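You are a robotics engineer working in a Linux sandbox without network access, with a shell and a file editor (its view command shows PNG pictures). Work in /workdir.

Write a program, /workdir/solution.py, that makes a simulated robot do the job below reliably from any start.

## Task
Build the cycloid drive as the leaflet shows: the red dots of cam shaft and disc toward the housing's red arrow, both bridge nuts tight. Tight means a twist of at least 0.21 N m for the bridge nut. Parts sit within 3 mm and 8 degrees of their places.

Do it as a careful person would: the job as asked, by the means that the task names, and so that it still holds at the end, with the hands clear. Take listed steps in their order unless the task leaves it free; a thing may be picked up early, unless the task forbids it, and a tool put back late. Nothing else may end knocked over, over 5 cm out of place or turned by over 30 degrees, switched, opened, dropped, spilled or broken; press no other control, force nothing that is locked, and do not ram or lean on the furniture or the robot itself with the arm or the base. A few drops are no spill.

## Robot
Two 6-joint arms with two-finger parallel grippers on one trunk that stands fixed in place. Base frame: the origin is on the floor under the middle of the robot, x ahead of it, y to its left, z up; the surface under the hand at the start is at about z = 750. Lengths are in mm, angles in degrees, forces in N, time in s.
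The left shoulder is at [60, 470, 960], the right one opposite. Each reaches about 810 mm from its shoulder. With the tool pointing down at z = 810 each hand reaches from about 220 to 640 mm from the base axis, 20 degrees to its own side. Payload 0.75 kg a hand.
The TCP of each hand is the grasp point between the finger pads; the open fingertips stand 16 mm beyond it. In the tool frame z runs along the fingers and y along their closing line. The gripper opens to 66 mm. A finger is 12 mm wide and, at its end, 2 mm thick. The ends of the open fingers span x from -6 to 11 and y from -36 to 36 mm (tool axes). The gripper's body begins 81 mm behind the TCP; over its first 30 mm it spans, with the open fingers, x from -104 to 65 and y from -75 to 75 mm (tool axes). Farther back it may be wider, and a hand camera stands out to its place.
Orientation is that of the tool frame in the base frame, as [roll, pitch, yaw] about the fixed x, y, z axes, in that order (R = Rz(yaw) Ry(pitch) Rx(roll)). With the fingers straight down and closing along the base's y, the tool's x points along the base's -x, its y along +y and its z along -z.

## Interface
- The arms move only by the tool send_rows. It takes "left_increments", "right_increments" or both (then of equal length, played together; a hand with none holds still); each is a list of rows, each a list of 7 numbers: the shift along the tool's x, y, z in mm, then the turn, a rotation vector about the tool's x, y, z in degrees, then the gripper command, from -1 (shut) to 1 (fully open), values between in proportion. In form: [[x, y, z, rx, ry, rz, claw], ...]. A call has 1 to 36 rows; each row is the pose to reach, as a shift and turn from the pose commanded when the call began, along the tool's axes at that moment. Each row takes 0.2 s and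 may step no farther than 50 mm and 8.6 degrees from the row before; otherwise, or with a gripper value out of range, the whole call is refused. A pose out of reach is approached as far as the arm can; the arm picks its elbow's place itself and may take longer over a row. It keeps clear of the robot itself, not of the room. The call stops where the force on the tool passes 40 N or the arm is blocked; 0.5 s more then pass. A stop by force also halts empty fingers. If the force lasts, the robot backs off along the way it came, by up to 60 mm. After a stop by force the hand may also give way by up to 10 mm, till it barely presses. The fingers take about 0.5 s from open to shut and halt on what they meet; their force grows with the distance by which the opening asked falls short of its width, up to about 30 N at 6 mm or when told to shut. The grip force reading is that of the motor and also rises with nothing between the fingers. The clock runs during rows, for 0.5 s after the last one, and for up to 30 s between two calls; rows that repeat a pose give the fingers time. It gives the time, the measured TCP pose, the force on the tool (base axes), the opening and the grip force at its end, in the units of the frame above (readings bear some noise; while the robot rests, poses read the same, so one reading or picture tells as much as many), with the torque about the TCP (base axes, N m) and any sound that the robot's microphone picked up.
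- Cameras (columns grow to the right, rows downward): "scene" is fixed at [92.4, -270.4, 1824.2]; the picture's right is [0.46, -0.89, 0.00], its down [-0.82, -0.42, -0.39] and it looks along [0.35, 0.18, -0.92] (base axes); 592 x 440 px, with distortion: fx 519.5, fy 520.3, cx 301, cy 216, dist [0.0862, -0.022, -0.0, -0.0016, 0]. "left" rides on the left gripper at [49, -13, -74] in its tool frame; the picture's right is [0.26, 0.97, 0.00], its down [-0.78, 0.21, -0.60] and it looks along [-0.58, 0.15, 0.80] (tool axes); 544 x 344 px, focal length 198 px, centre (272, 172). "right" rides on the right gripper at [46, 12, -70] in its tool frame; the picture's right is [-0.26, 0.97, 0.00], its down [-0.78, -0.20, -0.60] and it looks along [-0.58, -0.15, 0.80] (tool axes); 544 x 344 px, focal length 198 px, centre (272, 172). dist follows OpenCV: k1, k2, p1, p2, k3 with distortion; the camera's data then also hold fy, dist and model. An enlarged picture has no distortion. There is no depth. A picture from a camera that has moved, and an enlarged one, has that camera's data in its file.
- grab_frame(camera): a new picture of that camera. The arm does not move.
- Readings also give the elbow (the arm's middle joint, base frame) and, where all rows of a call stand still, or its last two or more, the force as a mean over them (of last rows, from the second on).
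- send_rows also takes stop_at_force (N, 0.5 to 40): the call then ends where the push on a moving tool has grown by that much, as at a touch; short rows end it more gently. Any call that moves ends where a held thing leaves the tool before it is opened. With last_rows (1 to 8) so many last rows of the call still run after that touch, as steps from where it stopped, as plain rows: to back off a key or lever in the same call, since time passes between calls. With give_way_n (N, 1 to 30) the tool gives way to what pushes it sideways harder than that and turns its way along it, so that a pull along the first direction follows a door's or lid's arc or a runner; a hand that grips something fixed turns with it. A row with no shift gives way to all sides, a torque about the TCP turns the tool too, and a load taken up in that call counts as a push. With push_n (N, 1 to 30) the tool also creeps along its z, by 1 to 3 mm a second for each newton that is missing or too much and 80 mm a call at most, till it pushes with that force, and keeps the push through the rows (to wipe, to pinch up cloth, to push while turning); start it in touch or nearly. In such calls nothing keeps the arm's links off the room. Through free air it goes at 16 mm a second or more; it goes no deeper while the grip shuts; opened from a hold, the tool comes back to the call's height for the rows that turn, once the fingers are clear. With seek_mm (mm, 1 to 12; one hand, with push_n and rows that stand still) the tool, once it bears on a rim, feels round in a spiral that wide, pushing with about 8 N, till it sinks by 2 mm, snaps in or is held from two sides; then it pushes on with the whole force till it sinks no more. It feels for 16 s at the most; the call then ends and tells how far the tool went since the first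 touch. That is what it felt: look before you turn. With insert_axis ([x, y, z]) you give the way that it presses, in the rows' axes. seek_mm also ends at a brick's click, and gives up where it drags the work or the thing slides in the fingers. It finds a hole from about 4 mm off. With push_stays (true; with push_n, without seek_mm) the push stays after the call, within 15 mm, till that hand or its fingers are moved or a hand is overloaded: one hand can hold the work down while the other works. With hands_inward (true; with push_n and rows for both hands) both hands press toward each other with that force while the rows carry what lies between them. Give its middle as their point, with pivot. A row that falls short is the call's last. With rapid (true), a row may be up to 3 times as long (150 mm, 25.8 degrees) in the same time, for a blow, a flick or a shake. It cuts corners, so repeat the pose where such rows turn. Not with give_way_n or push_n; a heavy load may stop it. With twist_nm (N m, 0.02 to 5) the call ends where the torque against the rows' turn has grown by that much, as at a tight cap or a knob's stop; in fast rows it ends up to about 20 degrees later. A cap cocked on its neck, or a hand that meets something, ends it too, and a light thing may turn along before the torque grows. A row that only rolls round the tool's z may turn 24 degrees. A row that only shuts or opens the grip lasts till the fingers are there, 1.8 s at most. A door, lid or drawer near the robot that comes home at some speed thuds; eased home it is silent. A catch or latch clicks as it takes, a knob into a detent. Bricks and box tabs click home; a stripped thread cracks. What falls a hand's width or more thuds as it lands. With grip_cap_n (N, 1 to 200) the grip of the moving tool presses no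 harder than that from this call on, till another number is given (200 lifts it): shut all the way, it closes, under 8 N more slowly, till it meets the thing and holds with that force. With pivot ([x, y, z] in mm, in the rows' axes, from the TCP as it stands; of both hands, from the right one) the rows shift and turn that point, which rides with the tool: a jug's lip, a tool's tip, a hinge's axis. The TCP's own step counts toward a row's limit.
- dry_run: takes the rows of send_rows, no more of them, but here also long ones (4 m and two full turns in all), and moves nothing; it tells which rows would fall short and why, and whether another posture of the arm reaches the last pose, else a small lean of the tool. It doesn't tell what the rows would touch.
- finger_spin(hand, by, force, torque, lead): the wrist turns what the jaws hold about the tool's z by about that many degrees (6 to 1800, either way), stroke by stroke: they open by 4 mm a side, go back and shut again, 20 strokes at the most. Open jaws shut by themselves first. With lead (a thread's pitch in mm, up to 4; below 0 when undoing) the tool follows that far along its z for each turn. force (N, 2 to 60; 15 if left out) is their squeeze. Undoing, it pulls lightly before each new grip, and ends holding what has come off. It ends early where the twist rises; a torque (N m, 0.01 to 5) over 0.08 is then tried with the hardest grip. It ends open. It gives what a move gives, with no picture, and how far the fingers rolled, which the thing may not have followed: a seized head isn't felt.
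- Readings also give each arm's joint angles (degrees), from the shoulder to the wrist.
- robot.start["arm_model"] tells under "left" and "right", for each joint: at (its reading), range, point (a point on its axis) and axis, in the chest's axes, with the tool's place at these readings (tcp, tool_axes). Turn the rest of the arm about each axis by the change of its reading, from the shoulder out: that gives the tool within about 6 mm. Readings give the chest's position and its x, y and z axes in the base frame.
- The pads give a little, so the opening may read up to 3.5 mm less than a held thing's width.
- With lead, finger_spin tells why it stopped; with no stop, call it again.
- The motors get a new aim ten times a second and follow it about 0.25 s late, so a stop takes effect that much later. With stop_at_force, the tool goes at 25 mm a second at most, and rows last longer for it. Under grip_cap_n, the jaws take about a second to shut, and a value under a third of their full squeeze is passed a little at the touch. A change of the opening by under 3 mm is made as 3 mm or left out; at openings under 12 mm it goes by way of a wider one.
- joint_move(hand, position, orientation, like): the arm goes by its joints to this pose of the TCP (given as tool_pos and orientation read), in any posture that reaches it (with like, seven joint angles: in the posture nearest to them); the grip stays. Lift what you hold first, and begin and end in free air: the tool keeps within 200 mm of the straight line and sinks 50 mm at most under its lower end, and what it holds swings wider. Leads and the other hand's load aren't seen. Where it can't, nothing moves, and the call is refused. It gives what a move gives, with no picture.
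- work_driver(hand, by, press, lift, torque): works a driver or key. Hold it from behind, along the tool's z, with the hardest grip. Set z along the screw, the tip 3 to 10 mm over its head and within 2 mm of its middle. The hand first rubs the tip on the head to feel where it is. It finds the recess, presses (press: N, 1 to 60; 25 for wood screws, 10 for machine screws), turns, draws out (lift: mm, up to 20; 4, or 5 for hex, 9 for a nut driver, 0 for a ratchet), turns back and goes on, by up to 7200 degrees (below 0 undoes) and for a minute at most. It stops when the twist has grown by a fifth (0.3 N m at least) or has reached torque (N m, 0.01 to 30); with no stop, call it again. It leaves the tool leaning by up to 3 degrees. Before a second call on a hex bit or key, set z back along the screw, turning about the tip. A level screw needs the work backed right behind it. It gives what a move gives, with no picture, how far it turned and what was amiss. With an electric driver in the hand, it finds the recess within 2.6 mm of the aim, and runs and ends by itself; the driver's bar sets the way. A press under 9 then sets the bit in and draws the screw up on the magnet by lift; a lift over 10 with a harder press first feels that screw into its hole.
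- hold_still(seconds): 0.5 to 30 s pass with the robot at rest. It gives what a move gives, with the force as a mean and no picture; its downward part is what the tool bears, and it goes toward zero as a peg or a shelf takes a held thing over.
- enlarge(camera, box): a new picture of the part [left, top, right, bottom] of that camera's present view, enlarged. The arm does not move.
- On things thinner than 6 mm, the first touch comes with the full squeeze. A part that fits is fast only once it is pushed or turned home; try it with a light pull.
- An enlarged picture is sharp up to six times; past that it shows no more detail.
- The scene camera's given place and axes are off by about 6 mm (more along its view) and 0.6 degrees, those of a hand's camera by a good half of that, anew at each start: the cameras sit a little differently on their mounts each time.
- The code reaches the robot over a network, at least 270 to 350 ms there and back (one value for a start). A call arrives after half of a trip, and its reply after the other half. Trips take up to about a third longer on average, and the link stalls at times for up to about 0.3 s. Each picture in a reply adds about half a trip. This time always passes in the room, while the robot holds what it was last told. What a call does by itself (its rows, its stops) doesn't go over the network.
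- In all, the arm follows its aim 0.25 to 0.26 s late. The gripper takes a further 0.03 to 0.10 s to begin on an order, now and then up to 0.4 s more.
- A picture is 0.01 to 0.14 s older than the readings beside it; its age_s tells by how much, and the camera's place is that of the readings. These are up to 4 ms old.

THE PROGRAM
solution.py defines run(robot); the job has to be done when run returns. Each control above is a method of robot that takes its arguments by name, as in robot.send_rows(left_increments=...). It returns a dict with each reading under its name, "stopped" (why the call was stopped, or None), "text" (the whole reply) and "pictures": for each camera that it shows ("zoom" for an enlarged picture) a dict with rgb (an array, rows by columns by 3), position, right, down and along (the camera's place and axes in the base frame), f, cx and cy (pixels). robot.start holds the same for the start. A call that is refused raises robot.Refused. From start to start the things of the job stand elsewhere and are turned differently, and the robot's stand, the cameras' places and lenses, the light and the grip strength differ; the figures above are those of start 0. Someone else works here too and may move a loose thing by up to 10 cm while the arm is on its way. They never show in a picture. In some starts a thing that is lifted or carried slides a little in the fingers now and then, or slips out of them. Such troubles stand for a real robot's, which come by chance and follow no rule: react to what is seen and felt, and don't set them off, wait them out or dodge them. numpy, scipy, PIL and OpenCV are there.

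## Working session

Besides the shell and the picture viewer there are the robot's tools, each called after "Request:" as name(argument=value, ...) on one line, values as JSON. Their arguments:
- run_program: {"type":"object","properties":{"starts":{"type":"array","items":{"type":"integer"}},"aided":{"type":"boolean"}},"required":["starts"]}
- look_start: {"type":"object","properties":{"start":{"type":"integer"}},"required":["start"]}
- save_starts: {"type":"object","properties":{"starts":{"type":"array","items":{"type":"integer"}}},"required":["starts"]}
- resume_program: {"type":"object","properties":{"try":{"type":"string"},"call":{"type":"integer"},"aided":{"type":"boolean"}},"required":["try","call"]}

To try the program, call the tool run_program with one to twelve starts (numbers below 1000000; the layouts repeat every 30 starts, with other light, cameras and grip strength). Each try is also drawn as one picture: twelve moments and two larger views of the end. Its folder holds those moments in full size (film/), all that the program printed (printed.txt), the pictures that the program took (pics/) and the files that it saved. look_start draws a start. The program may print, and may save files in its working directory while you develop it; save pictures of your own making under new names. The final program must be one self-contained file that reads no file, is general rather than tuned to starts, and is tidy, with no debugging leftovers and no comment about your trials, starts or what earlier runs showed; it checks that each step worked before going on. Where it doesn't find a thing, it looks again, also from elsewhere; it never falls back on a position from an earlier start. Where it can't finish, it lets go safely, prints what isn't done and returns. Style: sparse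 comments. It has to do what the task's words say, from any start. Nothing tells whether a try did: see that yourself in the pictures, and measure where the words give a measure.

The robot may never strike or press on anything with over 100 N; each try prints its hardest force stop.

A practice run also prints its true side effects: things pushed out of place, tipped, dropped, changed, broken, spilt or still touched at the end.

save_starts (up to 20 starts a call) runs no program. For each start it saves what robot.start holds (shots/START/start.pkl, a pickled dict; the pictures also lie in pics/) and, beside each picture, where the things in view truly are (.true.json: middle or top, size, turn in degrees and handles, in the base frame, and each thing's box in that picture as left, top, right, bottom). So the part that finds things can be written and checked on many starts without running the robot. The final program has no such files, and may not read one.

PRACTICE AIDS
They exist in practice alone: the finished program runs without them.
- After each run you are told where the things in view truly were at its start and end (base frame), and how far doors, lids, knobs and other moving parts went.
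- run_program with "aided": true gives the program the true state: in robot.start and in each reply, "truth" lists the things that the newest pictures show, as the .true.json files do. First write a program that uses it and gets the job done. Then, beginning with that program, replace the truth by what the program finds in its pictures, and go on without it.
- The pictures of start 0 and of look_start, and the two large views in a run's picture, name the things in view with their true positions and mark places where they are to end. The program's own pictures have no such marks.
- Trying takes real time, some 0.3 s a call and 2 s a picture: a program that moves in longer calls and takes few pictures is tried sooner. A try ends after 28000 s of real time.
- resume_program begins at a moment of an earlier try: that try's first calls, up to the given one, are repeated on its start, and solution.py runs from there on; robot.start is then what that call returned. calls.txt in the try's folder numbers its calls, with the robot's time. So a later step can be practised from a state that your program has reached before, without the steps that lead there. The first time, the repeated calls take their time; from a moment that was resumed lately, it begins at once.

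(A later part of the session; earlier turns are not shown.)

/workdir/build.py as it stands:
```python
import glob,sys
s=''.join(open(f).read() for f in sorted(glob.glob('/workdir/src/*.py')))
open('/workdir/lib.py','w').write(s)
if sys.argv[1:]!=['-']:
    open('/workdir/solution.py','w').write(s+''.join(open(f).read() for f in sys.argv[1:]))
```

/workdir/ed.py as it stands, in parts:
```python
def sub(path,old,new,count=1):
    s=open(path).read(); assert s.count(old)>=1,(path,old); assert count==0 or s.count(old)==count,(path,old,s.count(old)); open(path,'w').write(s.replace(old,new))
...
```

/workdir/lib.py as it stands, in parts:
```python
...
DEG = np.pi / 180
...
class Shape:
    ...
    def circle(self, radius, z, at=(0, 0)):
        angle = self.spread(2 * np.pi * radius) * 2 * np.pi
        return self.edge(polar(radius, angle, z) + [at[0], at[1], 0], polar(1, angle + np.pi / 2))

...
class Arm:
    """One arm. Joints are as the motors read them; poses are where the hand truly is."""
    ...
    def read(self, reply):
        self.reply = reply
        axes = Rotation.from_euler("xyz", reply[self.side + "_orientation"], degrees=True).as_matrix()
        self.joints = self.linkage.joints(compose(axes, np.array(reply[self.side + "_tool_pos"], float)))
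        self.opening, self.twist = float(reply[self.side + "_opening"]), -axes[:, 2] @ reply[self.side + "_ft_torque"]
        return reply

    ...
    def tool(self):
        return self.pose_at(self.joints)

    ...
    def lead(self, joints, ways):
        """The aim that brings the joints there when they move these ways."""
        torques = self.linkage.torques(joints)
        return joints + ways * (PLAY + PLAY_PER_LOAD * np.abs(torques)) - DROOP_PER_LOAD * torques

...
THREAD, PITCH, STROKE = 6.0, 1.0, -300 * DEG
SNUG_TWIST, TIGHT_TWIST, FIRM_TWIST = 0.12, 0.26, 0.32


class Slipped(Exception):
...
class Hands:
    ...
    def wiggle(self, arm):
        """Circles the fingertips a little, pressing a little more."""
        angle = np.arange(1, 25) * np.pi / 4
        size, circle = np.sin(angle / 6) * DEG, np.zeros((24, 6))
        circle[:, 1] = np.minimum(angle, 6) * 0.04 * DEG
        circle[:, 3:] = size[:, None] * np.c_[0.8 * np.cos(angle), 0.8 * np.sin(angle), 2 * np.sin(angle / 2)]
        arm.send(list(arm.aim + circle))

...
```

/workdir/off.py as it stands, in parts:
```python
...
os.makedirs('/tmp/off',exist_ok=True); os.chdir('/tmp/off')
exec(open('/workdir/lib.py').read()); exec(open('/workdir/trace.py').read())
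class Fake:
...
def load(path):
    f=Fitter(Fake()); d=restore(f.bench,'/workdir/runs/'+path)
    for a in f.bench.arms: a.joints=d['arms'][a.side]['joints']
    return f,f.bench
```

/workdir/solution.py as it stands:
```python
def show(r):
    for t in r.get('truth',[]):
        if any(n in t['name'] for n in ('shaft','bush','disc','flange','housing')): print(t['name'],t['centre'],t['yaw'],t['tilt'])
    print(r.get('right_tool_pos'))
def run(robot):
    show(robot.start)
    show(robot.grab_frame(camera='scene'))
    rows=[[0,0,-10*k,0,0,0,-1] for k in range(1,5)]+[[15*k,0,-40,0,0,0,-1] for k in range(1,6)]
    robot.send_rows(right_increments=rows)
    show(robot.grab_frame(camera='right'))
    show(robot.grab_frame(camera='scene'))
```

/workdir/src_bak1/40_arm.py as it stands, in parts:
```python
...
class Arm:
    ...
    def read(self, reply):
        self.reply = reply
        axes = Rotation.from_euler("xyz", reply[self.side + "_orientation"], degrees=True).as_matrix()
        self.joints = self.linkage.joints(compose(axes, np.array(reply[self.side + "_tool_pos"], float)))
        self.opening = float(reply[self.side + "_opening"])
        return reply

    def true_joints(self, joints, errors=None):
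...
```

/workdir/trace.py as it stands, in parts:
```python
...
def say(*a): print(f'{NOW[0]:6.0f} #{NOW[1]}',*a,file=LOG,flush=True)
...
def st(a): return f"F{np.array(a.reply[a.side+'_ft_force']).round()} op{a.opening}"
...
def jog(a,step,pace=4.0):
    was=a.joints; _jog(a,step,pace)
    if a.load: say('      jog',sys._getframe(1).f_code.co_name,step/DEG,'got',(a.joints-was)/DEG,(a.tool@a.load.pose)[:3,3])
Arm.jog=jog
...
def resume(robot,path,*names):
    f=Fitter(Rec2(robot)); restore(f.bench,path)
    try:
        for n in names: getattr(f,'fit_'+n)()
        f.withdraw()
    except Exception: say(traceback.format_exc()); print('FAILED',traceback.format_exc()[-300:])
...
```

```bash
cd /workdir; ls runs/050_start141 | grep state_ | tr '\n' ' '; echo; ls runs/050_start145 | grep state_ | tr '\n' ' '; echo; cat t15.py t16.py; cat ed.py; awk '$1>=1560 && $1<=1735' runs/050_start141/trace.txt | grep -v "jog\|  see " | cut -c1-170
```

```text
state_bridge.pkl state_bush.pkl state_disc.pkl state_f1026.pkl state_f1069.pkl state_f1096.pkl state_f1128.pkl state_f1148.pkl state_f184.pkl state_f205.pkl state_f225.pkl state_f248.pkl state_f267.pkl state_f288.pkl state_f307.pkl state_f330.pkl state_f471.pkl state_f492.pkl state_f513.pkl state_f540.pkl state_f560.pkl state_f581.pkl state_f601.pkl state_f651.pkl state_f698.pkl state_f735.pkl state_f777.pkl state_f831.pkl state_f857.pkl state_f923.pkl state_f992.pkl state_flange.pkl state_nuts.pkl state_pins.pkl state_shaft.pkl 
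state_bridge.pkl state_bush.pkl state_disc.pkl state_f152.pkl state_f175.pkl state_f194.pkl state_f216.pkl state_f234.pkl state_f257.pkl state_f282.pkl state_f306.pkl state_f350.pkl state_f369.pkl state_f391.pkl state_f426.pkl state_f464.pkl state_f503.pkl state_f542.pkl state_f581.pkl state_f618.pkl state_f650.pkl state_flange.pkl state_nuts.pkl state_pins.pkl state_shaft.pkl 

# practice only: let go of parts in mid-air
import random,re
random.seed(os.getcwd())
DROPS={DISC:2,FLANGE:2,BRIDGE:3}
_send=Arm.send
def send(a,path):
    k=a.load and a.load.kind
    if k and DROPS.get(k) and len(path)>12 and sys._getframe(2).f_code.co_name=='travel' and sys._getframe(3).f_code.co_name=='insert':
        DROPS[k]-=1; b=sys._getframe(3).f_locals['bench']
        d=[norm((a.pose_at(q)[:3,3]-b.housing.pose[:3,3])[:2]) for q in path]; want=random.uniform(30,170)
        n=min(max(6,next((i for i,x in enumerate(d) if x<want),len(path))),len(path)-3); _send(a,path[:n-3])
        rows=a.rows_for(path[n-3:n+2]); a.aim=path[n+1]; c=2*min(66,a.load.width+16)/66-1
        v=polar(random.uniform(0,4 if k is BRIDGE else 6.5),random.uniform(0,6.3)); rows[:,3:]=np.outer([1,2,3,4,4],v)
        a.read(a.robot.send_rows(**{a.side+'_increments':np.c_[rows,[-1,-1,-1,c,c]].tolist()})); at=a.tool[:3,3]
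        a.play(np.zeros((3,6))); a.back_off()
        say('FORCED DROP',k.name,n,len(path),at.round(),round(want),'housing',b.housing.pose[:3,3].round())
        raise Stopped('dropped')
    _send(a,path)
Arm.send=send
_col=Bench.collect
def collect(b,kinds,views,area,ceiling,askew=False):
    if not askew and len(views)<20 and len(b.fitted)>9:
        pickle.dump(dict(kind=kinds[0].name,area=area,ceiling=ceiling,views=[(v.rgb,v.focal,v.centre,v.pose) for v in views]),open(f'views_{NOW[1]}.pkl','wb')); dump(type('F',(),dict(bench=b)),f'v{NOW[1]}')
    return _col(b,kinds,views,area,ceiling,askew)
Bench.collect=collect
_cg=Fitter.choose_grip
def choose_grip(s,t):
    r=_cg(s,t)
    if r is None: dump(s,f'nogrip{NOW[1]}')
    return r
Fitter.choose_grip=choose_grip
def nuts(s): raise Unfinished('harness ends before the nuts')
Fitter.fit_nuts=nuts

# practice only
START=int(os.getcwd().split('start')[-1]); KK=START%6
DROPS={FLANGE:1 if KK%2 else 0,BRIDGE:0}
_af2=align_flange; YAW=[[6,0,-14,0,-5,0][KK]]
def align_flange(fl,views,others):
    _af2(fl,views,others)
    if YAW and YAW[0]: say('FORCED yaw',YAW[0]); fl.pose=fl.pose@turn(Z*YAW.pop()*DEG)
_ag=Plan.any_grip; SL=[[24,-32,40,-48,48,-40][KK]]
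def any_grip(s,t):
    g=_ag(s,t)
    if t.kind is BRIDGE and SL: say('FORCED slide',SL[0]); return g._replace(hold=shift(Y*SL.pop())@g.hold)
    return g
Plan.any_grip=any_grip
_ce=Fitter.cam_error; TO=[1] if KK in (0,3) else []
def cam_error(s):
    e=_ce(s)
    if TO and s.fitted(FLANGE): TO.pop(); say('FORCED cam error'); return 12*DEG
    return e
Fitter.cam_error=cam_error
def sub(path,old,new,count=1):
    s=open(path).read(); assert s.count(old)>=1,(path,old); assert count==0 or s.count(old)==count,(path,old,s.count(old)); open(path,'w').write(s.replace(old,new))
def between(path,start,end,new):
    s=open(path).read(); i=s.index(start); j=s.index(end,i+1) if end else len(s); open(path,'w').write(s[:i]+new+s[j:])
G,K,V,A,S,F,R,B,P,J,N=('/workdir/src/'+n+'.py' for n in '10_geometry 20_parts 30_view 40_arm 45_survey 48_find 50_room 60_bench 70_plan 80_job 90_run'.split())
  1572 #793   descend [ 0.11 -0.02  0.32] F[-2.  0.  3.] op44.0
  1573 #794   grip right output flange [ 286. -423.  779.] lean 0 tilt 0 [-0.3  -0.19 -0.43  0.32 -0.75  0.12] F[-2. -1.  6.] op27.4
  1573 #794   best_stop right 0.2 seat [296. -69. 778.] 0
  1573 #794   best_stop right 0.2 seat [296. -69. 778.] 0
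  1576 #795 STOPPED send_rows stopped in row 8 (right hand): the held thing left the tool; the commanded pose is now the measured one
  1576 #795 ASTRAY right 21 from [ 13.  15. 133.  -2.  32.  10.] aim [60. 40. 73. -1. 67. -9.] is [ 13.  -1. 127.  -2.  54.  10.] rep [ 13.3 -12.1   0.  138.3  -1.7  53.9
  1580 #797   insert raised Stopped('stopped in row 8 (right hand): the held thing left the tool; the commanded pose is now the measured one')
  1620 #821   sweep 12 views
  1620 #821   collect cpu 210 ['output flange'] []
  1635 #825   study output flange k142 n2 sc 0.64 [ 326.83 -449.66  782.71] lean 63.0 d [-0.95  0.12  2.1   3.93  4.05  3.79]
  1645 #831   flange yaw 151.8 k147 [ 63. 110. 119. 137.  90. 194. 141. 144. 118. 139.  83.  52.  67.  47.  30.  29.  18.  13.   3.   1.  -4.  16.  27.  17.   9.   7.  17
  1645 #831   collect cpu 217 ['output flange'] [(327, -450, 784, 63, 0.42)]
  1645 #831   search_near output flange [ 280.2  -422.2   900.23]
  1645 #831 STATE f831
  1656 #835   study output flange k150 n2 sc 0.64 [ 326.72 -449.77  783.01] lean 63.1 d [-0.12 -0.1  -0.7   0.09  0.05  0.01]
  1666 #841   flange yaw 151.8 k155 [205. 151. 118. 105. 129.  53.  68.  67.  51.  39.  27.  14.   7.  -4.   2.   4.  20.  17.  10.  12.  12.  18.  31.  46.  51.  71. 119
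  1666 #841   any_grip 7.0 right width 28 at [ 0. -1. 30.] hand tilt 37
  1680 #847   descend [ 0.73 -0.42  1.98] F[-2. -1.  2.] op43.8
  1683 #849   grip right output flange [ 327. -450.  784.] lean 63 tilt 30 [ 0.26 -0.32  0.93 -0.37 -1.24  0.05] F[-1.  0.  0.] op27.2
  1683 #849   best_stop right 5.1 spot [ 300. -350.  758.] 0
  1683 #849   best_stop right 5.1 spot [ 300. -350.  758.] 0
  1690 #851   held output flange k159 sc 0.77 sh 0.81 d [-0.97  0.26 -0.56 -0.34 -0.86 -0.78]
  1690 #851   inspect True [ 2.72 -0.11 13.92] [ 0.5   0.   -0.86]
  1697 #855   descend [-0.45 -0.09 -2.89] F[-1. -1. 12.] op27.2
  1701 #857   set_down [ 300. -350.  758.] 0 0
  1701 #857 STATE f857
  1710 #861   study output flange k160 n2 sc 0.81 [ 299.51 -348.76  779.47] lean 0.1 d [-0.97  1.05  0.22 -0.09 -0.08 -0.  ]
  1720 #867   flange yaw 178.5 k165 [ 41.  -4.   9.  12.   5.   5. -11. -10. -10. -13. -16. -17. -17. -17. -19. -17. -18. -17. -20. -21. -17. -14. -17. -14.  -6.   2.   4
  1720 #867   any_grip 0.3 right width 28 at [ 0.  0. 30.] hand tilt 0
  1733 #873   descend [0.2  0.46 0.74] F[-2. -2.  2.] op44.0
  1734 #874   grip right output flange [ 300. -349.  779.] lean 0 tilt 0 [ 0.16  0.01 -0.09  0.44 -1.01 -0.04] F[-2. -1.  1.] op27.2
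  1734 #874   best_stop right 0.3 seat [296. -69. 778.] 0
  1734 #874   best_stop right 0.3 seat [296. -69. 778.] 0
```

```bash
cd /workdir; python3 - <<'E'
exec(open('ed.py').read())
sub('trace.py',"'got',(a.joints-was)/DEG,(a.tool@a.load.pose)[:3,3])","'got',(a.joints-was)/DEG,(a.tool@a.load.pose)[:3,3],st(a))")
open('t17.py','w').write('''
# practice only
_go=Arm.go
def go(a,*x,**k):
    _go(a,*x,**k)
    if a.load: say('      go',sys._getframe(1).f_code.co_name,(a.tool@a.load.pose)[:3,3],'lead',(a.aim-a.lead(a.joints,a.ways))/DEG,st(a))
Arm.go=go
def run(robot):
    S=int(os.getcwd().split('start')[-1])
    p,n={141:('050_start141/state_f857','flange'),145:('050_start145/state_f464','disc')}[S]
    resume(robot,f'/workdir/runs/{p}.pkl',n)
''')
E
python3 build.py trace.py t17.py
```

```text
(no output)
```

Request:
resume_program(try="runs/050_start145", call=464)

```text
start 145: the program ran to its end; ended at 994 s after 40 calls; force stops 0; side effects: none; picture: runs/052_start145/film.png
truly, at the start (base frame, mm): drive housing middle [387.0, 4.0, 786.0], turned -155.0 degrees; ring pin middle [289.0, 427.0, 756.0], turned 4.0 degrees; ring pin middle [502.0, 395.0, 771.0], turned 67.0 degrees; ring pin middle [326.0, 425.0, 763.0], turned -128.0 degrees; ring pin middle [258.0, 347.0, 756.0], turned 91.0 degrees; ring pin middle [483.0, 264.0, 771.0], turned 25.0 degrees; ring pin middle [346.0, 391.0, 771.0], turned -41.0 degrees; ring pin middle [287.0, 315.0, 771.0], turned -109.0 degrees; ring pin middle [472.0, 419.0, 763.0], turned 68.0 degrees; ring pin middle [281.0, 285.0, 771.0], turned 17.0 degrees; cam shaft middle [532.0, 269.0, 778.0], turned 3.0 degrees; bronze bush middle [399.0, 156.0, 764.0], turned 128.0 degrees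; lobed disc middle [303.0, -184.0, 768.0], turned 59.0 degrees; output flange middle [381.0, -393.0, 779.0], turned 169.0 degrees; bridge plate middle [460.0, -293.0, 770.0], turned -85.0 degrees; bridge nut middle [337.0, 336.0, 765.0], turned -116.0 degrees
truly, at the end (base frame, mm): drive housing middle [387.0, 4.0, 786.0], turned -155.0 degrees; ring pin middle [432.0, 0.0, 781.0], turned -88.0 degrees; ring pin middle [391.0, -41.0, 781.0], turned 16.0 degrees; ring pin middle [368.0, 44.0, 781.0], turned -163.0 degrees; ring pin middle [419.0, -28.0, 781.0], turned -69.0 degrees; ring pin middle [361.0, -33.0, 781.0], turned 6.0 degrees; ring pin middle [399.0, 47.0, 781.0], turned -78.0 degrees; ring pin middle [424.0, 29.0, 781.0], turned -83.0 degrees; ring pin middle [344.0, -8.0, 781.0], turned -28.0 degrees; ring pin middle [346.0, 23.0, 781.0], turned -19.0 degrees; cam shaft middle [386.0, 7.0, 796.0], turned -167.0 degrees; bronze bush middle [387.0, 6.0, 786.0], turned 116.0 degrees; lobed disc middle [387.0, 6.0, 786.0], turned -154.0 degrees; output flange middle [381.0, -394.0, 779.0], turned 169.0 degrees; bridge plate middle [460.0, -293.0, 770.0], turned -85.0 degrees; bridge nut middle [337.0, 336.0, 765.0], turned -116.0 degrees
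```

Request:
resume_program(try="runs/050_start141", call=857)

```text
start 141: the program ran to its end; ended at 1776 s after 44 calls; force stops 0; side effects: none; picture: runs/053_start141/film.png
truly, at the start (base frame, mm): drive housing middle [297.0, -68.0, 786.0], turned -108.0 degrees; ring pin middle [452.0, 245.0, 771.0], turned -53.0 degrees; ring pin middle [281.0, 209.0, 771.0], turned -167.0 degrees; ring pin middle [257.0, 374.0, 756.0], turned 15.0 degrees; ring pin middle [409.0, 201.0, 771.0], turned 179.0 degrees; ring pin middle [386.0, 238.0, 771.0], turned 135.0 degrees; ring pin middle [357.0, 216.0, 771.0], turned 1.0 degrees; ring pin middle [348.0, 374.0, 756.0], turned -9.0 degrees; ring pin middle [248.0, 297.0, 771.0], turned -93.0 degrees; ring pin middle [317.0, 359.0, 771.0], turned -179.0 degrees; cam shaft middle [315.0, 134.0, 786.0], turned 80.0 degrees; bronze bush middle [381.0, 113.0, 765.0], turned -111.0 degrees; lobed disc middle [308.0, -237.0, 768.0], turned -172.0 degrees; output flange middle [288.0, -422.0, 779.0], turned 97.0 degrees; bridge plate middle [435.0, -326.0, 770.0], turned -91.0 degrees; bridge nut middle [395.0, 369.0, 759.0], turned -93.0 degrees
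truly, at the end (base frame, mm): drive housing middle [297.0, -68.0, 786.0], turned -108.0 degrees; ring pin middle [343.0, -67.0, 781.0], turned -76.0 degrees; ring pin middle [303.0, -24.0, 781.0], turned 115.0 degrees; ring pin middle [333.0, -96.0, 781.0], turned 140.0 degrees; ring pin middle [276.0, -109.0, 781.0], turned 161.0 degrees; ring pin middle [255.0, -86.0, 781.0], turned 87.0 degrees; ring pin middle [254.0, -55.0, 781.0], turned -30.0 degrees; ring pin middle [307.0, -113.0, 781.0], turned -122.0 degrees; ring pin middle [273.0, -30.0, 781.0], turned -112.0 degrees; ring pin middle [331.0, -38.0, 781.0], turned 149.0 degrees; cam shaft middle [295.0, -68.0, 796.0], turned -110.0 degrees; bronze bush middle [295.0, -67.0, 786.0], turned -149.0 degrees; lobed disc middle [295.0, -67.0, 786.0], turned -104.0 degrees; output flange middle [297.0, -69.0, 799.0], turned 73.0 degrees; bridge plate middle [435.0, -326.0, 770.0], turned -91.0 degrees; bridge nut middle [394.0, 370.0, 759.0], turned -93.0 degrees
```

```bash
cd /workdir; grep -v "  see \|STATE" runs/052_start145/trace.txt | cut -c1-200 | tail -32; grep -v "  see \|STATE" runs/053_start141/trace.txt | cut -c1-200 | tail -32
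```

```text
   942 #480   inspect True [ 2.45 -0.44 16.94] [ 0.01  0.   -1.  ]
   945 #482       go enter [384.57   0.7  805.97] lead [-0.14  0.11 -0.58  0.08  0.41  0.07] F[0. 1. 3.] op37.8
   947 #483       jog line_up [ 0.    0.51  0.   -0.3  -1.02  0.3 ] got [-0.05  0.51  0.14 -0.13 -1.48  0.44] [387.54   3.3  800.25] F[2. 3. 1.] op37.8
   948 #484       jog line_up [ 0.    0.    0.   -0.05  0.33 -0.21] got [-0.04  0.04 -0.1   0.01  0.5  -0.05] [386.93   1.76 800.32] F[ 5. 10. -3.] op37.8
   948 #484   line_up [0.83 0.91 5.43] bend 37
   951 #485       jog sink [0. 1. 0. 0. 0. 0.] got [ 0.01  0.68 -0.58 -0.04  0.7   0.01] [385.97   0.27 796.45] F[ -8. -10.   4.] op37.8
   952 #486       jog sink [0.   0.25 0.   0.   0.   0.  ] got [0. 0. 0. 0. 0. 0.] [385.97   0.27 796.45] F[2. 4. 8.] op37.8
   958 #487   wiggle F[ 4.  6. 12.] op37.8
   958 #487   enter False 19.2 [-0.67 -0.72 20.6   0.83 -0.4 ]
   958 #487   seat False [-0.67 -0.72 20.6   0.83 -0.4 ]
   961 #488       go travel [385.93  -0.28 830.82] lead [ 0.01 -0.01 -0.2   0.12 -0.01 -0.1 ] F[0. 3. 3.] op37.8
   961 #489   held lobed disc k5 sc 0.77 sh 0.83 d [ 0.1  -0.1   1.46  0.28  0.45 -3.18]
   961 #489   inspect True [ 2.45 -0.48 18.4 ] [-0.    0.01 -1.  ]
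   964 #491       go enter [385.2   -1.19 805.91] lead [ 0.03 -0.37  0.35  0.08 -0.67  0.19] F[-3. -6.  1.] op37.8
   966 #492       jog line_up [ 0.    0.51  0.    0.15 -1.25  0.14] got [ 0.01  0.61 -0.27  0.24 -1.5   0.29] [387.59   4.11 801.19] F[ -9. -13.   1.] op37.8
   967 #493       jog line_up [ 0.    0.    0.   -0.11  0.49 -0.13] got [-0.01  0.15  0.21 -0.03 -0.01  0.01] [386.96   2.77 798.54] F[ 6. 10. -3.] op37.8
   969 #494       jog line_up [ 0.    0.    0.   -0.05  0.31 -0.16] got [-0.03 -0.06  0.31  0.02 -0.04 -0.13] [386.44   1.61 797.48] F[ 8. 12. -2.] op37.8
   969 #494   line_up [0.61 0.82 2.63] bend 35
   971 #495       jog sink [0.   0.71 0.   0.   0.   0.  ] got [ 0.03  0.05  0.4  -0.06 -0.53  0.06] [386.42   1.62 794.96] F[2. 3. 2.] op37.8
   973 #496       jog sink [0.   0.25 0.   0.   0.   0.  ] got [-0.01  0.04 -0.06  0.04 -0.12 -0.02] [386.76   2.18 794.85] F[-2. -4.  5.] op37.8
   978 #497   wiggle F[ 4.  6. -0.] op37.8
   978 #497   enter True 19.2 [-0.22  0.81 10.74  0.62 -0.32]
   981 #498       go press [386.26   1.55 778.  ] lead [-0.14  0.03  0.15  0.26 -0.22  0.01] F[1. 2. 4.] op37.8
   981 #498   press True [0.43 0.77 2.36 0.46 0.45] F[1. 2. 4.] op37.8
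   981 #499   held lobed disc k7 sc 0.82 sh 0.72 d [ 0.95 -0.02 -0.13  0.2   3.21 -0.88]
   981 #499   inspect True [ 2.68 -0.44 18.28] [-0.06  0.01 -1.  ]
   981 #499   level True 3.7
   981 #499   seat True [2.21 0.25 2.47 3.8  1.3 ]
   981 #499   insert True F[1. 2. 4.] op37.8
   986 #503   locate (array([-0.54, -1.22, -0.69]), 0.2) lobed disc yaw 1.3 None
   986 #503   confirm True
   986 #503   install DONE lobed disc cpu 5
  1708 #862   follow_housing [296.53 -69.78 750.  ] 162.01048082265703
  1711 #865   locate (array([-0.79, -0.26, -2.41]), 1.0) cam shaft yaw -2.6 None
  1711 #866   bar k9 sc 0.93 sh 1.00 scale 8.9 yaw -1.0 d [-0.01 -0.46  2.26  0.   -0.    1.54] None
  1720 #870   study output flange k10 n2 sc 0.80 [ 299.59 -348.82  779.51] lean 0.1 d [-0.88  0.99  0.26 -0.1  -0.1  -0.  ]
  1730 #876   flange yaw 178.5 k15 [ 39.   0.   1.   9.   8.   2.  -9.  -8.  -9. -16. -13. -18. -19. -20. -18. -19. -20. -19. -19. -17. -17. -20. -15. -10.  -2.   6.   4.   6.  -1.  30.] 43.0
  1730 #876   any_grip 0.3 right width 28 at [ 0.  0. 30.] hand tilt 0
  1742 #882   descend [0.56 0.21 0.48] F[-2. -1.  3.] op44.0
  1744 #883   grip right output flange [ 300. -349.  779.] lean 0 tilt 0 [ 0.21  0.09 -0.45  0.37 -1.06 -0.04] F[-2. -1.  2.] op27.2
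  1744 #883   best_stop right 0.3 seat [297. -69. 778.] 0
  1744 #883   best_stop right 0.3 seat [297. -69. 778.] 0
  1749 #884       go travel [294.46 -69.11 831.2 ] lead [-0.15  0.04 -0.24 -0.18  0.15 -0.  ] F[1. 2. 2.] op27.2
  1749 #885   held output flange k19 sc 0.68 sh 0.84 d [-0.75 -0.11 -0.18 -0.05 -0.31 -0.01]
  1749 #885   inspect True [ 2.17 -0.14 15.63] [ 0.02  0.   -1.  ]
  1752 #887       go enter [295.61 -69.69 817.05] lead [-0.17 -0.12 -0.28  0.16  0.3  -0.18] F[-0.  0.  2.] op27.2
  1754 #888       jog line_up [ 0.    0.57  0.   -0.21 -0.99  0.17] got [-0.06  0.7  -0.08 -0.15 -0.47  0.02] [296.85 -69.54 811.68] F[-3. -7.  1.] op27.2
  1755 #889       jog line_up [ 0.    0.    0.    0.05 -0.42  0.04] got [-0.    0.05 -0.14  0.02 -0.41 -0.  ] [298.05 -67.32 811.83] F[ 2.  2. -2.] op27.2
  1757 #890       jog line_up [0.   0.   0.   0.04 0.15 0.04] got [-0.01 -0.03 -0.01  0.1   0.24 -0.15] [297.3  -67.9  812.15] F[-1. -1. -4.] op27.2
  1757 #890   line_up [0.58 1.42 5.76] bend 74
  1759 #891       jog sink [0.   1.25 0.   0.   0.   0.  ] got [-0.17  1.15 -0.1   0.2   0.    0.06] [296.66 -70.29 803.28] F[-1. -3.  1.] op27.2
  1759 #891   enter True 27.900000000000006 [-0.06 -0.97 24.8   1.01 -0.16]
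  1763 #892       go press [296.18 -68.43 778.19] lead [-0.18  0.01  0.33  0.21 -0.5  -0.32] F[0. 1. 7.] op27.2
  1763 #892   press True [-0.53  0.89 -0.29  0.26  0.11] F[0. 1. 7.] op27.2
  1763 #893   held output flange k21 sc 0.73 sh 0.81 d [-0.02  0.08 -0.13 -0.02 -0.1  -0.  ]
  1763 #893   inspect True [ 2.2  -0.07 15.51] [ 0.03  0.   -1.  ]
  1763 #893   level True 0.0
  1763 #893   seat True [-0.02  0.05 -0.41  0.16  0.09]
  1763 #893   insert True F[0. 1. 7.] op27.2
  1769 #897   locate (array([-0.03,  0.38, -0.3 ]), 0.4) output flange yaw 90.1 None
  1769 #897   confirm True
  1769 #897   install DONE output flange cpu 7
  1769 #899   locate (array([-0.13,  0.33, -0.46]), 0.3) cam shaft yaw -6.9 None
  1769 #900   bar k26 sc 0.97 sh 1.00 scale 9.2 yaw -2.4 d [ 0.23 -1.45  3.04  0.01  0.    4.45] None
```

```bash
cd /workdir; python3 - <<'E'
exec(open('ed.py').read())
sub(A,'''        self.opening, self.twist = float(reply[self.side + "_opening"]), -axes[:, 2] @ reply[self.side + "_ft_torque"]
''','''        self.opening = float(reply[self.side + "_opening"])
        self.push, self.twist = float(reply[self.side + "_ft_force"][2]), -axes[:, 2] @ reply[self.side + "_ft_torque"]
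''')
sub(J,'''        """Circles the fingertips a little, pressing a little more."""''','''        """Circles the fingertips a little, pressing a little more, or less where the push is already firm."""''')
sub(J,'''        circle[:, 1] = np.minimum(angle, 6) * 0.04 * DEG
''','''        circle[:, 1] = np.minimum(angle / 6, 1) * np.clip((FIRM_PUSH - arm.push) / 15, -1, 0.24) * DEG
''')
sub(J,'''SNUG_TWIST, TIGHT_TWIST, FIRM_TWIST = 0.12, 0.26, 0.32
''','''SNUG_TWIST, TIGHT_TWIST, FIRM_TWIST = 0.12, 0.26, 0.32
FIRM_PUSH = 20.0
''')
E
python3 build.py; cat > lint.py <<'E'
import ast,re,collections
s=open('solution.py').read(); t=ast.parse(s)
loads=collections.Counter(n.id for n in ast.walk(t) if isinstance(n,ast.Name) and isinstance(n.ctx,ast.Load))
attrs=collections.Counter(n.attr for n in ast.walk(t) if isinstance(n,ast.Attribute) and isinstance(n.ctx,ast.Load))
for n in t.body:
    names=[]
    if isinstance(n,(ast.Import,ast.ImportFrom)): names=[a.asname or a.name for a in n.names]
    elif isinstance(n,(ast.FunctionDef,ast.ClassDef)): names=[n.name]
    elif isinstance(n,ast.Assign): names=[x.id for tg in n.targets for x in ast.walk(tg) if isinstance(x,ast.Name)]
    for k in names:
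        if not loads[k]: print('unused top',k)
    if isinstance(n,ast.ClassDef):
        for m in n.body:
            if isinstance(m,ast.FunctionDef) and not m.name.startswith('__') and not attrs[m.name]: print('unused method',n.name,m.name)
for n in ast.walk(t):
    if isinstance(n,ast.Attribute) and isinstance(n.ctx,ast.Store) and not attrs[n.attr]: print('attr never read',n.attr,n.lineno)
    if isinstance(n,ast.FunctionDef):
        st={x.id for x in ast.walk(n) if isinstance(x,ast.Name) and isinstance(x.ctx,ast.Store)}|{a.arg for a in n.args.args}
        ld={x.id for x in ast.walk(n) if isinstance(x,ast.Name) and isinstance(x.ctx,ast.Load)}
        for k in st-ld-{'_','self'}: print('unused local',n.name,k)
import builtins
defined={x.id for x in ast.walk(t) if isinstance(x,ast.Name) and isinstance(x.ctx,ast.Store)}|{a.arg for a in ast.walk(t) if isinstance(a,ast.arg)}|{n.name for n in ast.walk(t) if isinstance(n,(ast.FunctionDef,ast.ClassDef,ast.ExceptHandler))}|{(a.asname or a.name) for n in ast.walk(t) if isinstance(n,(ast.Import,ast.ImportFrom)) for a in n.names}|set(dir(builtins))
print('undefined',set(loads)-defined)
print('long',[i+1 for i,l in enumerate(s.split('\n')) if len(l)>120], 'lines',s.count('\n'))
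print('comments',[l for l in s.split('\n') if '#' in l])
E
python3 lint.py; cat src/45_survey.py
```

```text
unused top least_squares
unused method View on_level
unused top run
unused local take_off tools
attr never read weights 931
attr never read bias 932
attr never read seen 933
undefined set()
long [960, 1108, 1250, 2200] lines 2494
comments ['# ---------------------------------------------------------------- geometry', '# ---------------------------------------------------------------- parts', '# ---------------------------------------------------------------- the hand', '# ---------------------------------------------------------------- pictures', '# ---------------------------------------------------------------- fitting shapes to pictures', '# ---------------------------------------------------------------- the arms', '# A joint stops short of its aim by its play, which grows with the load, and droops under the load.', "# An arm's errors: the joints' offsets, their bending per N m, and a nudge of the camera's mount.", '# ---------------------------------------------------------------- learning where the arms truly are', '# ---------------------------------------------------------------- finding things', 'ON_SIDE = turn(-Y * np.pi / 2)  # mark up, as the cam shaft rolls to rest', '# ---------------------------------------------------------------- room to move', '# ---------------------------------------------------------------- what is on the table', '# ---------------------------------------------------------------- choosing grips', '# ---------------------------------------------------------------- handling parts', '# ---------------------------------------------------------------- the job']


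# ---------------------------------------------------------------- learning where the arms truly are

def loose(place, angle):
    """The firmness of a pose that is known to about so many mm and radians."""
    return np.diag(np.r_[np.ones(3) * place, np.ones(3) * angle] ** -2.0)


class Sighting:
    """What one view says about the pose of a fixed thing, or of the fingers, before the lens."""

    def __init__(self, fit, thing, slack):
        self.arm, self.joints, self.thing = fit.view.arm, fit.view.joints, thing
        firmness, pull = fit.softened(np.repeat(slack, 3))
        values, vectors = np.linalg.eigh(firmness)
        root = np.sqrt(np.maximum(values, 1e-6))
        self.weights = root[:, None] * vectors.T @ np.kron(np.eye(2), fit.view.pose[:3, :3])
        self.bias = vectors.T @ pull / root
        self.seen = inverse(fit.view.pose) @ fit.pose


def adjust(sightings):
    """Sets the arms' errors and the places of the sighted things so that all sightings agree."""
    arms = list(dict.fromkeys(s.arm for s in sightings))
    things = list(dict.fromkeys(s.thing for s in sightings if s.thing))
    weights, bias, seen, joints = (np.array([getattr(s, name) for s in sightings])
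                                   for name in ("weights", "bias", "seen", "joints"))
    owner = np.array([arms.index(s.arm) for s in sightings])
    target = np.array([things.index(s.thing) if s.thing else -1 for s in sightings])

    def unpack(x):
        errors = ARM_USUAL + x[:18 * len(arms)].reshape(-1, 18) * ARM_DOUBT
        moves = x[18 * len(arms):].reshape(-1, 3) * [30, 30, 0.1]
        return errors, [nudge(t.pose, np.r_[m[:2], 0, 0, 0, m[2]]) for t, m in zip(things, moves)]

    def misses(x):
        errors, poses = unpack(x)
        local = np.array(poses + [np.eye(4)])[target]
        for k, arm in enumerate(arms):
            fixed = (owner == k) & (target >= 0)
            local[fixed] = np.linalg.solve(arm.linkage.pose(arm.true_joints(joints[fixed], errors[k])), local[fixed])
            local[owner == k] = inverse(nudge(arm.given_mount, errors[k, 12:])) @ local[owner == k]
        turns = Rotation.from_matrix(local[:, :3, :3] @ seen[:, :3, :3].transpose(0, 2, 1)).as_rotvec()
        return (weights @ np.c_[local[:, :3, 3] - seen[:, :3, 3], turns][..., None])[..., 0] - bias

    x = np.r_[np.concatenate([(arm.errors - ARM_USUAL) / (ARM_DOUBT + 1e-12) for arm in arms]), np.zeros(3 * len(things))]
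    trust = np.ones((len(sightings), 1))
    for _ in range(5):
        now = misses(x)
        slopes = np.array([((misses(x + 1e-4 * e) - now) * trust).ravel() for e in np.eye(len(x))]).T * 1e4
        x -= np.linalg.solve(slopes.T @ slopes + np.eye(len(x)), slopes.T @ (now * trust).ravel() + x)
        trust = (1 + (misses(x) ** 2).sum(1, keepdims=True) / 25) ** -0.5
    errors, poses = unpack(x)
    for arm, row in zip(arms, errors):
        arm.errors = row
    for thing, pose in zip(things, poses):
        thing.pose = pose
    return misses(x)


def search_fingers(view):
    arm = view.arm
    edges, prior = finger_edges(arm.opening), view.pose @ inverse(arm.mount)
    view.screens = []
    starts = [prior @ shift(unit(arm.mount[:3, 3]) * depth) for depth in range(-12, 13, 4)]
    found = match(view, edges, starts, grid(18, 0.8, view.pose[:3, :2].T), 0.8)
    fits = [Fit(view, edges, pose, prior, loose(5, 1.2 * DEG)) for _, pose in found]
    return max(fits, key=lambda fit: fit.score, default=None)


def ring_of_holes():
    shape = Shape(3.0).circle(5.17, PLATE)
    for hole in RING:
        shape.circle(6.17, PLATE, hole)
    return shape


def search_housing(view, point, reach):
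    """The housing's fit in a view whose own pose may be far off."""
    ring, fits = ring_of_holes(), []
    starts = [standing([point[0], point[1], TABLE + dz], yaw) for yaw in np.arange(0, 40, 5) * DEG for dz in (-12, 12)]
    for _, pose in match(view, ring, starts, grid(reach, 3.0), 3.0, keep=2):
        pose = Fit(view, ring, pose, pose, loose(15, 5 * DEG), spans=(4, 2.5, 1.5)).pose
        for yaw in np.arange(9) * 40 * DEG:
            start = pose @ turn(Z * yaw)
            if view.redness(carry(start, HOUSING.marks)).any():
                fits.append(Fit(view, HOUSING.shape, start, start, loose(15, 5 * DEG)))
    return max(fits, key=lambda fit: fit.score, default=None)
```

```bash
cd /workdir; cat src/48_find.py
```

```text
# ---------------------------------------------------------------- finding things

WORKSPACE = np.array([(190.0, -620.0), (650.0, 520.0)])
ON_SIDE = turn(-Y * np.pi / 2)  # mark up, as the cam shaft rolls to rest


def ground_points(low, high, step):
    return lattice(np.arange(low[0], high[0], step), np.arange(low[1], high[1], step), (TABLE,))


def search_mats(views):
    """The two dark squares on the light table, from all views laid together."""
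    step, low = 3.0, WORKSPACE[0] - 60
    points = ground_points(low, WORKSPACE[1] + 60, step) + Z * MAT_HEIGHT
    total, count = np.zeros(len(points)), np.zeros(len(points))
    for view in views:
        seen = view.shows(points, [OWN_FRAME])
        total[seen] += np.log(sample(view.rgb, view.project(points[seen])).mean(1) + 10)
        count[seen] += 1
    size = (len(np.unique(points[:, 0])), -1)
    light = np.where(count > 0, total / np.maximum(count, 1), np.nan).reshape(size).astype(np.float32)
    along = np.linspace(-0.45, 0.45, 16) * MAT_SIDE
    best, yaws = np.zeros(light.shape), np.zeros(light.shape)
    margin = int(MAT_SIDE / step)
    padded = np.pad(light, margin, constant_values=np.nan)

    def moved(offset):
        i, j = np.rint(offset[:2] / step).astype(int) + margin
        return padded[i:i + light.shape[0], j:j + light.shape[1]]

    for yaw in np.arange(0, 90, 3) * DEG:
        score = 0
        for out, across in (polar(1, yaw + np.array([k, k + 1]) * np.pi / 2) for k in range(4)):
            for place in out * MAT_SIDE / 2 + along[:, None] * across:
                score += np.nan_to_num(np.clip(moved(place + 7 * out) - moved(place - 7 * out), -0.3, 0.3))
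        yaws[score > best] = yaw
        best = np.maximum(best, score)
    mats, best = [], best.ravel() / (0.3 * 4 * len(along))
    while len(mats) < 2 and best.max() > 0.4:
        at = points[best.argmax()] * [1, 1, 0] + Z * TABLE
        mats.append(Thing(MAT, standing(at, yaws.ravel()[best.argmax()])))
        best[np.linalg.norm(points - at, axis=1) < MAT_SIDE] = 0
    return mats


def sharpen(thing, view, others=(), reach=5.0, slack=(0.2, 0.1 * DEG), turns=((0, 0, 0),), least=0.4):
    """Corrects the thing's pose by one more view, and gives the fit."""
    slack, middle = np.repeat(slack, 3), thing.middle
    view = view.coarse(middle, thing.kind.detail)
    step = max(0.8, reach / 12, 1.0 / view.scale(middle))
    starts = [shift(middle) @ turn(vector) @ shift(-middle) @ thing.pose for vector in turns]
    found = match(view, thing.shape, starts, grid(reach, step, view.pose[:3, :2].T), step, others, keep=2)
    room = np.linalg.inv(thing.spread + np.diag(slack ** 2))
    spans = np.array([1.6, 0.9, 0.5, 0.3]) * max(1.0, step / 1.2) ** np.array([1, 1, 0.5, 0])
    fits = [Fit(view, thing.shape, pose, thing.pose, room, others, spans) for _, pose in found or [(0, thing.pose)]]
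    if found and thing.kind in (PIN, SHAFT) and view.scale(middle) > 4:
        starts = [shift(unit(middle - view.eye) * depth) @ found[0][1] for depth in range(-4, 5, 2)]
        found = match(view, thing.shape, starts, grid(2.4, 0.4, view.pose[:3, :2].T), 0.45, others, keep=2)
        fits += [Fit(view, thing.shape, pose, thing.pose, room, others, (0.7, 0.5, 0.3)) for _, pose in found]
    fit = max(fits, key=lambda item: item.score)
    if fit.score > least:
        firmness, pull = fit.softened(slack)
        thing.learn(firmness, firmness @ gap(thing.pose, fit.pose) + pull)
    return fit


def fit_held(load, view, others=()):
    """The fit of a part between the fingers, where it may have slid, and swung about their closing line."""
    kind, pad = load.kind, np.array([PAD_X, 0, TIP - 4])
    view = view.coarse(load.middle, kind.detail)
    small, found = view.coarse(load.middle, 4.0), []
    offsets = lattice(np.arange(-16, 17) / 2, (-0.4, 0, 0.4), np.arange(-24, 29) / 2)
    for pitch in np.sinh(np.arange(-14, 15) / 4) * 3 * DEG:
        pose = shift(pad) @ turn(Y * pitch) @ shift(-pad) @ load.pose
        points, normals, _ = small.contour(kind.shape, pose, others)
        if len(points) >= 12:
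            thin = slice(None, None, len(points) // 120 + 1)
            oddness = np.log1p(((offsets / [1, 0.4, 0.8]) ** 2).sum(1) + (pitch / (1.5 * DEG)) ** 2)
            scores = small.scan(points[thin], normals[thin], offsets) - 0.025 * oddness
            found.append((scores.max(), shift(offsets[scores.argmax()]) @ pose))
    firmness = loose(np.array([0.4, 0.3, 0.3]), np.array([1, 1, 2]) * DEG)
    spans = (np.clip(kind.span / 36, 0.8, 1.6), 0.8, 0.5, 0.3)
    fits = [(score, Fit(view, kind.shape, pose, pose, firmness, others, spans))
            for score, pose in sorted(found, key=lambda item: -item[0])[:3]]
    return max(fits, key=lambda item: item[0] + item[1].score, default=(0, None))[1]


def on_two_pins(pose):
    """A leaning flange's pose, spun so that two of its pins are equally low."""
    return pose @ turn(Z * (heading(pose[2]) + 22.5 * DEG))


def tipped(thing):
    return thing.kind is FLANGE and 47 * DEG < lean(thing.pose) < 60 * DEG


@functools.lru_cache(maxsize=None)
def rests(kind, step, askew):
    """The ways in which such a part may rest, with its middle over the origin; askew, propped up on something."""
    def yaws(arc, radius):
        count = int(arc * radius / (2.5 * step)) + 1
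        return [turn(Z * arc * k / count) for k in range(count)]

    poses = yaws(kind.period / (4 if askew and kind is DISC else 1), {SHAFT: ECCENTRIC, FLANGE: 0}.get(kind, kind.radius))
    if askew and kind is BRIDGE:
        poses = [pose @ turn(way * tilt * DEG) for pose in poses for tilt in (X * 11, X * 22, X * 35, Y * 25)
                 for way in (1, -1)]
    elif askew and kind is FLANGE:
        poses = [on_two_pins(turn(axis)) for tilt, count in ((20, 8), (36, 12), (54, 24), (137, 24), (160, 8), (180, 1))
                 for axis in polar(tilt * DEG, np.arange(count) * 2 * np.pi / count)]
    elif askew or kind is BUSH:
        tilts = {DISC: (20, 38, 160, 180), BUSH: (0, 24), NUT: (24,)}.get(kind, ())
        poses = [turn(axis) @ pose for pose in poses for tilt in tilts
                 for axis in polar(tilt * DEG, np.arange(8 if tilt % 180 else 1) * np.pi / 4)]
    if kind.rolls:
        poses += [yaw @ turn(Y * pitch * DEG) @ ON_SIDE for pitch in ((-40, -18, 18, 40) if askew else (0,))
                  for yaw in yaws(np.pi * (2 - kind.reversible), kind.span / 2.5)]
    return np.array([kind.resting(pose) for pose in poses])


def streaks(eye):
    """Lines along the side of a pin that faces the eye, where its gloss draws stripes."""
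    points = np.concatenate([polar(PIN.radius, heading(eye) + side * DEG, np.linspace(3, PIN.height - 3, 7))
                             for side in (-36, -12, 12, 36)])
    return points, np.tile(Z, (len(points), 1))


@functools.lru_cache(maxsize=2000)
def rough_outline(kind, way, glossy):
    eye = 250 * unit(np.array(way))
    points, tangents = kind.shape.outline(eye)
    thin = slice(None, None, len(points) // 60 + 1)
    lines = [(points[thin], tangents[thin])] + [streaks(eye)] * glossy
    return tuple(np.concatenate(column) for column in zip(*lines))


def glance(kind, pose, view, step, offsets):
    """How well a view agrees with such a part in this pose, for each shift of it."""
    small = view.coarse(pose[:3, 3], 1.8 / step)
    way = tuple(np.rint(6 * unit((view.eye - pose[:3, 3]) @ pose[:3, :3])))
    return small.scan(*small.place(rough_outline(kind, way, kind is PIN and lies(pose)), pose), offsets)


def rating(kind, fit):
    """The fit's score; for a lying pin, its stripes count as well."""
    if kind is not PIN or not lies(fit.pose):
        return fit.score
    small = fit.view.coarse(fit.pose[:3, 3], 2.0)
    gloss = small.scan(*small.place(streaks(carry(inverse(fit.pose), small.eye)), fit.pose), np.zeros((1, 3)))[0]
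    return fit.score + 0.4 * (min(gloss, 0.55) - 0.4)


def candidates(kind, poses, view, ground, step):
    """The likeliest of these poses on these points of the ground, by one view."""
    inner = Z * min(kind.height / 2, 14)
    points = ground[view.shows(ground + inner, border=8)]
    if len(points):
        points = points[view.coarse(points.mean(0), 1.8 / step).likely(kind, points + inner)]
    tiles = (points[:, :2] // max(64, kind.span)) @ [1, 100]
    found = []
    for tile in np.unique(tiles):
        places = points[tiles == tile]
        centre = places.mean(0)
        scores = np.array([glance(kind, pose, view, step, places - centre) for pose in shift(centre) @ poses])
        best = scores.max(0)
        while best.max() > 0.22:
            k = best.argmax()
            found.append((best[k], shift(places[k]) @ poses[scores[:, k].argmax()]))
            best[np.linalg.norm(places - places[k], axis=1) < min(kind.span / 2, 20)] = 0
    return [pose for _, pose in sorted(found, key=lambda item: -item[0])[:40 if kind.rolls else 6]]


def clash(thing, other):
    """Whether two things would fill the same room."""
    def inside(a, b):
        points = carry(inverse(b.pose) @ a.pose, np.r_[0.6 * a.kind.corners + 0.4 * a.kind.middle, [a.kind.middle]])
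        return any(solid.distance(points).min() < -0.5 for solid in b.shape.solids)

    near = norm(thing.middle - other.middle) < (thing.kind.span + other.kind.span) / 2
    propped = lies(thing.pose) and (other.kind is STAND or thing.kind is SHAFT and other.kind is PIN)
    return near and not propped and (inside(thing, other) or other.kind is not HOUSING and inside(other, thing))


def agreement(scores):
    """The views' mean score without the worst; one view alone counts for little."""
    return np.mean((sorted(scores)[::-1] + [0.28, 0.28])[:max(2, len(scores) - 1)])


def search_parts(kind, count, views, ground, known, others, area, ceiling, askew):
    """Likely parts of a kind, each with a score for how well the views agree on it."""
    step = float(np.clip(kind.span / 28, 1.8, 3.5))
    points = ground_points(*area, step)
    points[:, 2] = ground.height(points)
    points = points[points[:, 2] < ceiling] + Z * RAILS * (kind is BRIDGE)
    guesses = [Thing(kind, pose, 2.5, 8 * DEG) for view in views
               for pose in candidates(kind, rests(kind, step, askew), view, points, step)]
    guesses = [thing for thing in guesses if not any(clash(thing, other) for other in known)]
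    corners = np.array([thing.corners[::len(kind.corners) // 10 + 1] for thing in guesses])
    showing = {thing: [] for thing in guesses}
    for view in views if guesses else ():
        for thing, seen in zip(guesses, view.shows(corners.reshape(-1, 3), others).reshape(len(guesses), -1)):
            if seen.mean() > 0.6:
                showing[thing].append((glance(kind, thing.pose, view, step, grid(1.4 * step, step / 2)).max(), view))
    tried, found = [], []
    for thing in sorted(guesses, key=lambda guess: -agreement([score for score, _ in showing[guess]])):
        if sum(norm(thing.middle - middle) < 7 for middle in tried) > 1 or len(tried) > 10 + 3 * count:
            continue
        if any(clash(thing, other) for other in found if other.score > 0.6):
            continue
        tried.append(thing.middle)
        best = sorted(showing[thing], key=lambda item: -item[0])[:4]
        thing.score = agreement([rating(kind, sharpen(thing, view, others, 4, (1.0, 0.3 * DEG))) for _, view in best])
        found.append(thing)
    return found


def variants(thing):
    """The thing, and copies in the poses that it could be mistaken for."""
    if thing.kind is SHAFT and lies(thing.pose):
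        cam, rolls = shift(ECCENTRIC * X), heading(thing.pose[2]) + np.arange(8) * np.pi / 4
        return [Thing(SHAFT, thing.pose @ cam @ turn(Z * roll) @ inverse(cam), 3.0, 8 * DEG) for roll in rolls]
    if thing.kind is NUT:
        return [Thing(NUT, pose, 3.0, 8 * DEG) for pose in (thing.pose, thing.pose @ NUT.flip)]
    if thing.kind is BRIDGE:
        return [Thing(BRIDGE, thing.pose @ shift(Y * slide), 3.0, 8 * DEG) for slide in range(-48, 49, 12)]
    axis, turns = thing.pose[:3, 2], [np.zeros(3)]
    if len(thing.kind.marks):
        turns += [axis * k * np.pi / 4 for k in range(1, 8)]
    if thing.kind is BUSH:
        turns += list(polar(14 * DEG, np.arange(6) * np.pi / 3))
    copies = [Thing(thing.kind, thing.pose, 3.0, 8 * DEG) for _ in turns]
    for other, vector in zip(copies, turns):
        other.turn_by(vector)
    if thing.kind in (DISC, FLANGE):
        over = shift(Z * (8.1 if thing.kind is DISC else 39.6)) @ turn(X * np.pi)
        copies += [Thing(thing.kind, other.pose @ over, 3.0, 8 * DEG) for other in copies]
    return copies


def scrutinise(thing, views, others):
    """Settles the thing's pose by close views, and tells how well they agree with it."""
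    rated = []
    for other in variants(thing):
        fits = [sharpen(other, view, others, 7, (0.8, 0.3 * DEG)) for view in views]
        score = np.mean([rating(thing.kind, fit) for fit in fits])
        red = [v for fit in fits for v in fit.view.redness(carry(fit.pose, thing.kind.marks), [(thing.shape, fit.pose)])]
        up = other.pose[2]
        favour = {NUT: up[2] < -0.7, SHAFT: up[0], FLANGE: 2 * (up[2] > 0)}.get(thing.kind, 0)
        rated.append((score + 0.2 * np.mean(red + [0]) + 0.06 * favour, score, other.pose))
    _, score, thing.pose = max(rated, key=lambda item: item[0])
    return score


def align_flange(flange, views, others):
    """Turns the flange's pose to where low views show its pins."""
    pins, spins = flange_pins(), np.arange(0, 90, 0.5) * DEG
    total = np.zeros(len(spins))
    for view in views:
        seen = Thing(FLANGE, flange.pose, 2.0, 0.5 * DEG)
        pose = sharpen(seen, view, others).pose
        small, plate = view.coarse(seen.middle, 2.0), Shape().rod(36, 17.3, 22.3)
        outlines = [small.contour(pins, pose @ turn(Z * spin), others + [(plate, pose)]) for spin in spins]
        total += np.array([len(points) and len(points) * small.scan(points, normals, np.zeros((1, 3)))[0]
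                           for points, normals, _ in outlines])
    flange.pose = flange.pose @ turn(Z * spins[np.argmax(total)])
    return total


def fit_bar(view, pose):
    """The fit of the red bar on the end of the standing cam shaft, which points the way of its dot."""
    bar = Shape(0.1)
    for a, b in zip(BAR, np.roll(BAR, 1, 0)):
        bar.line(a + 0.25 * unit(b - a), b - 0.25 * unit(b - a))
    found = match(view, bar, [pose @ turn(Z * spin * DEG) for spin in (-8, 0, 8)], grid(3, 0.15), 0.2)
    firmness = loose(np.array([1, 1, 3]), np.array([0.1, 0.1, 10]) * DEG)
    fits = [Fit(view, bar, start, start, firmness, spans=(0.4, 0.3, 0.2, 0.2)) for _, start in found]
    return max(fits, key=lambda fit: fit.score, default=None)


def settle(thing, ground):
    """Puts the thing's pose squarely on the ground that it is nearest to."""
    kind, axis = thing.kind, thing.pose[:3, 2]
    if tipped(thing):
        thing.pose = on_two_pins(thing.pose)
    levels = np.r_[ground.height(thing.corners), ground.height(thing.corners, 3)]
    tip = np.cross(axis, unit(axis * (1 - Z if lies(thing.pose) else Z)))
    if norm(tip) < (12 if np.ptp(levels) < 1 else 4) * DEG:
        thing.turn_by(tip)
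    if kind is BRIDGE:
        levels = np.r_[levels, levels + RAILS]
    rises = levels - thing.corners[:, 2].min()
    rise = rises[np.abs(rises).argmin()]
    thing.pose = shift(Z * rise * (-5 < rise < 8)) @ thing.pose
```

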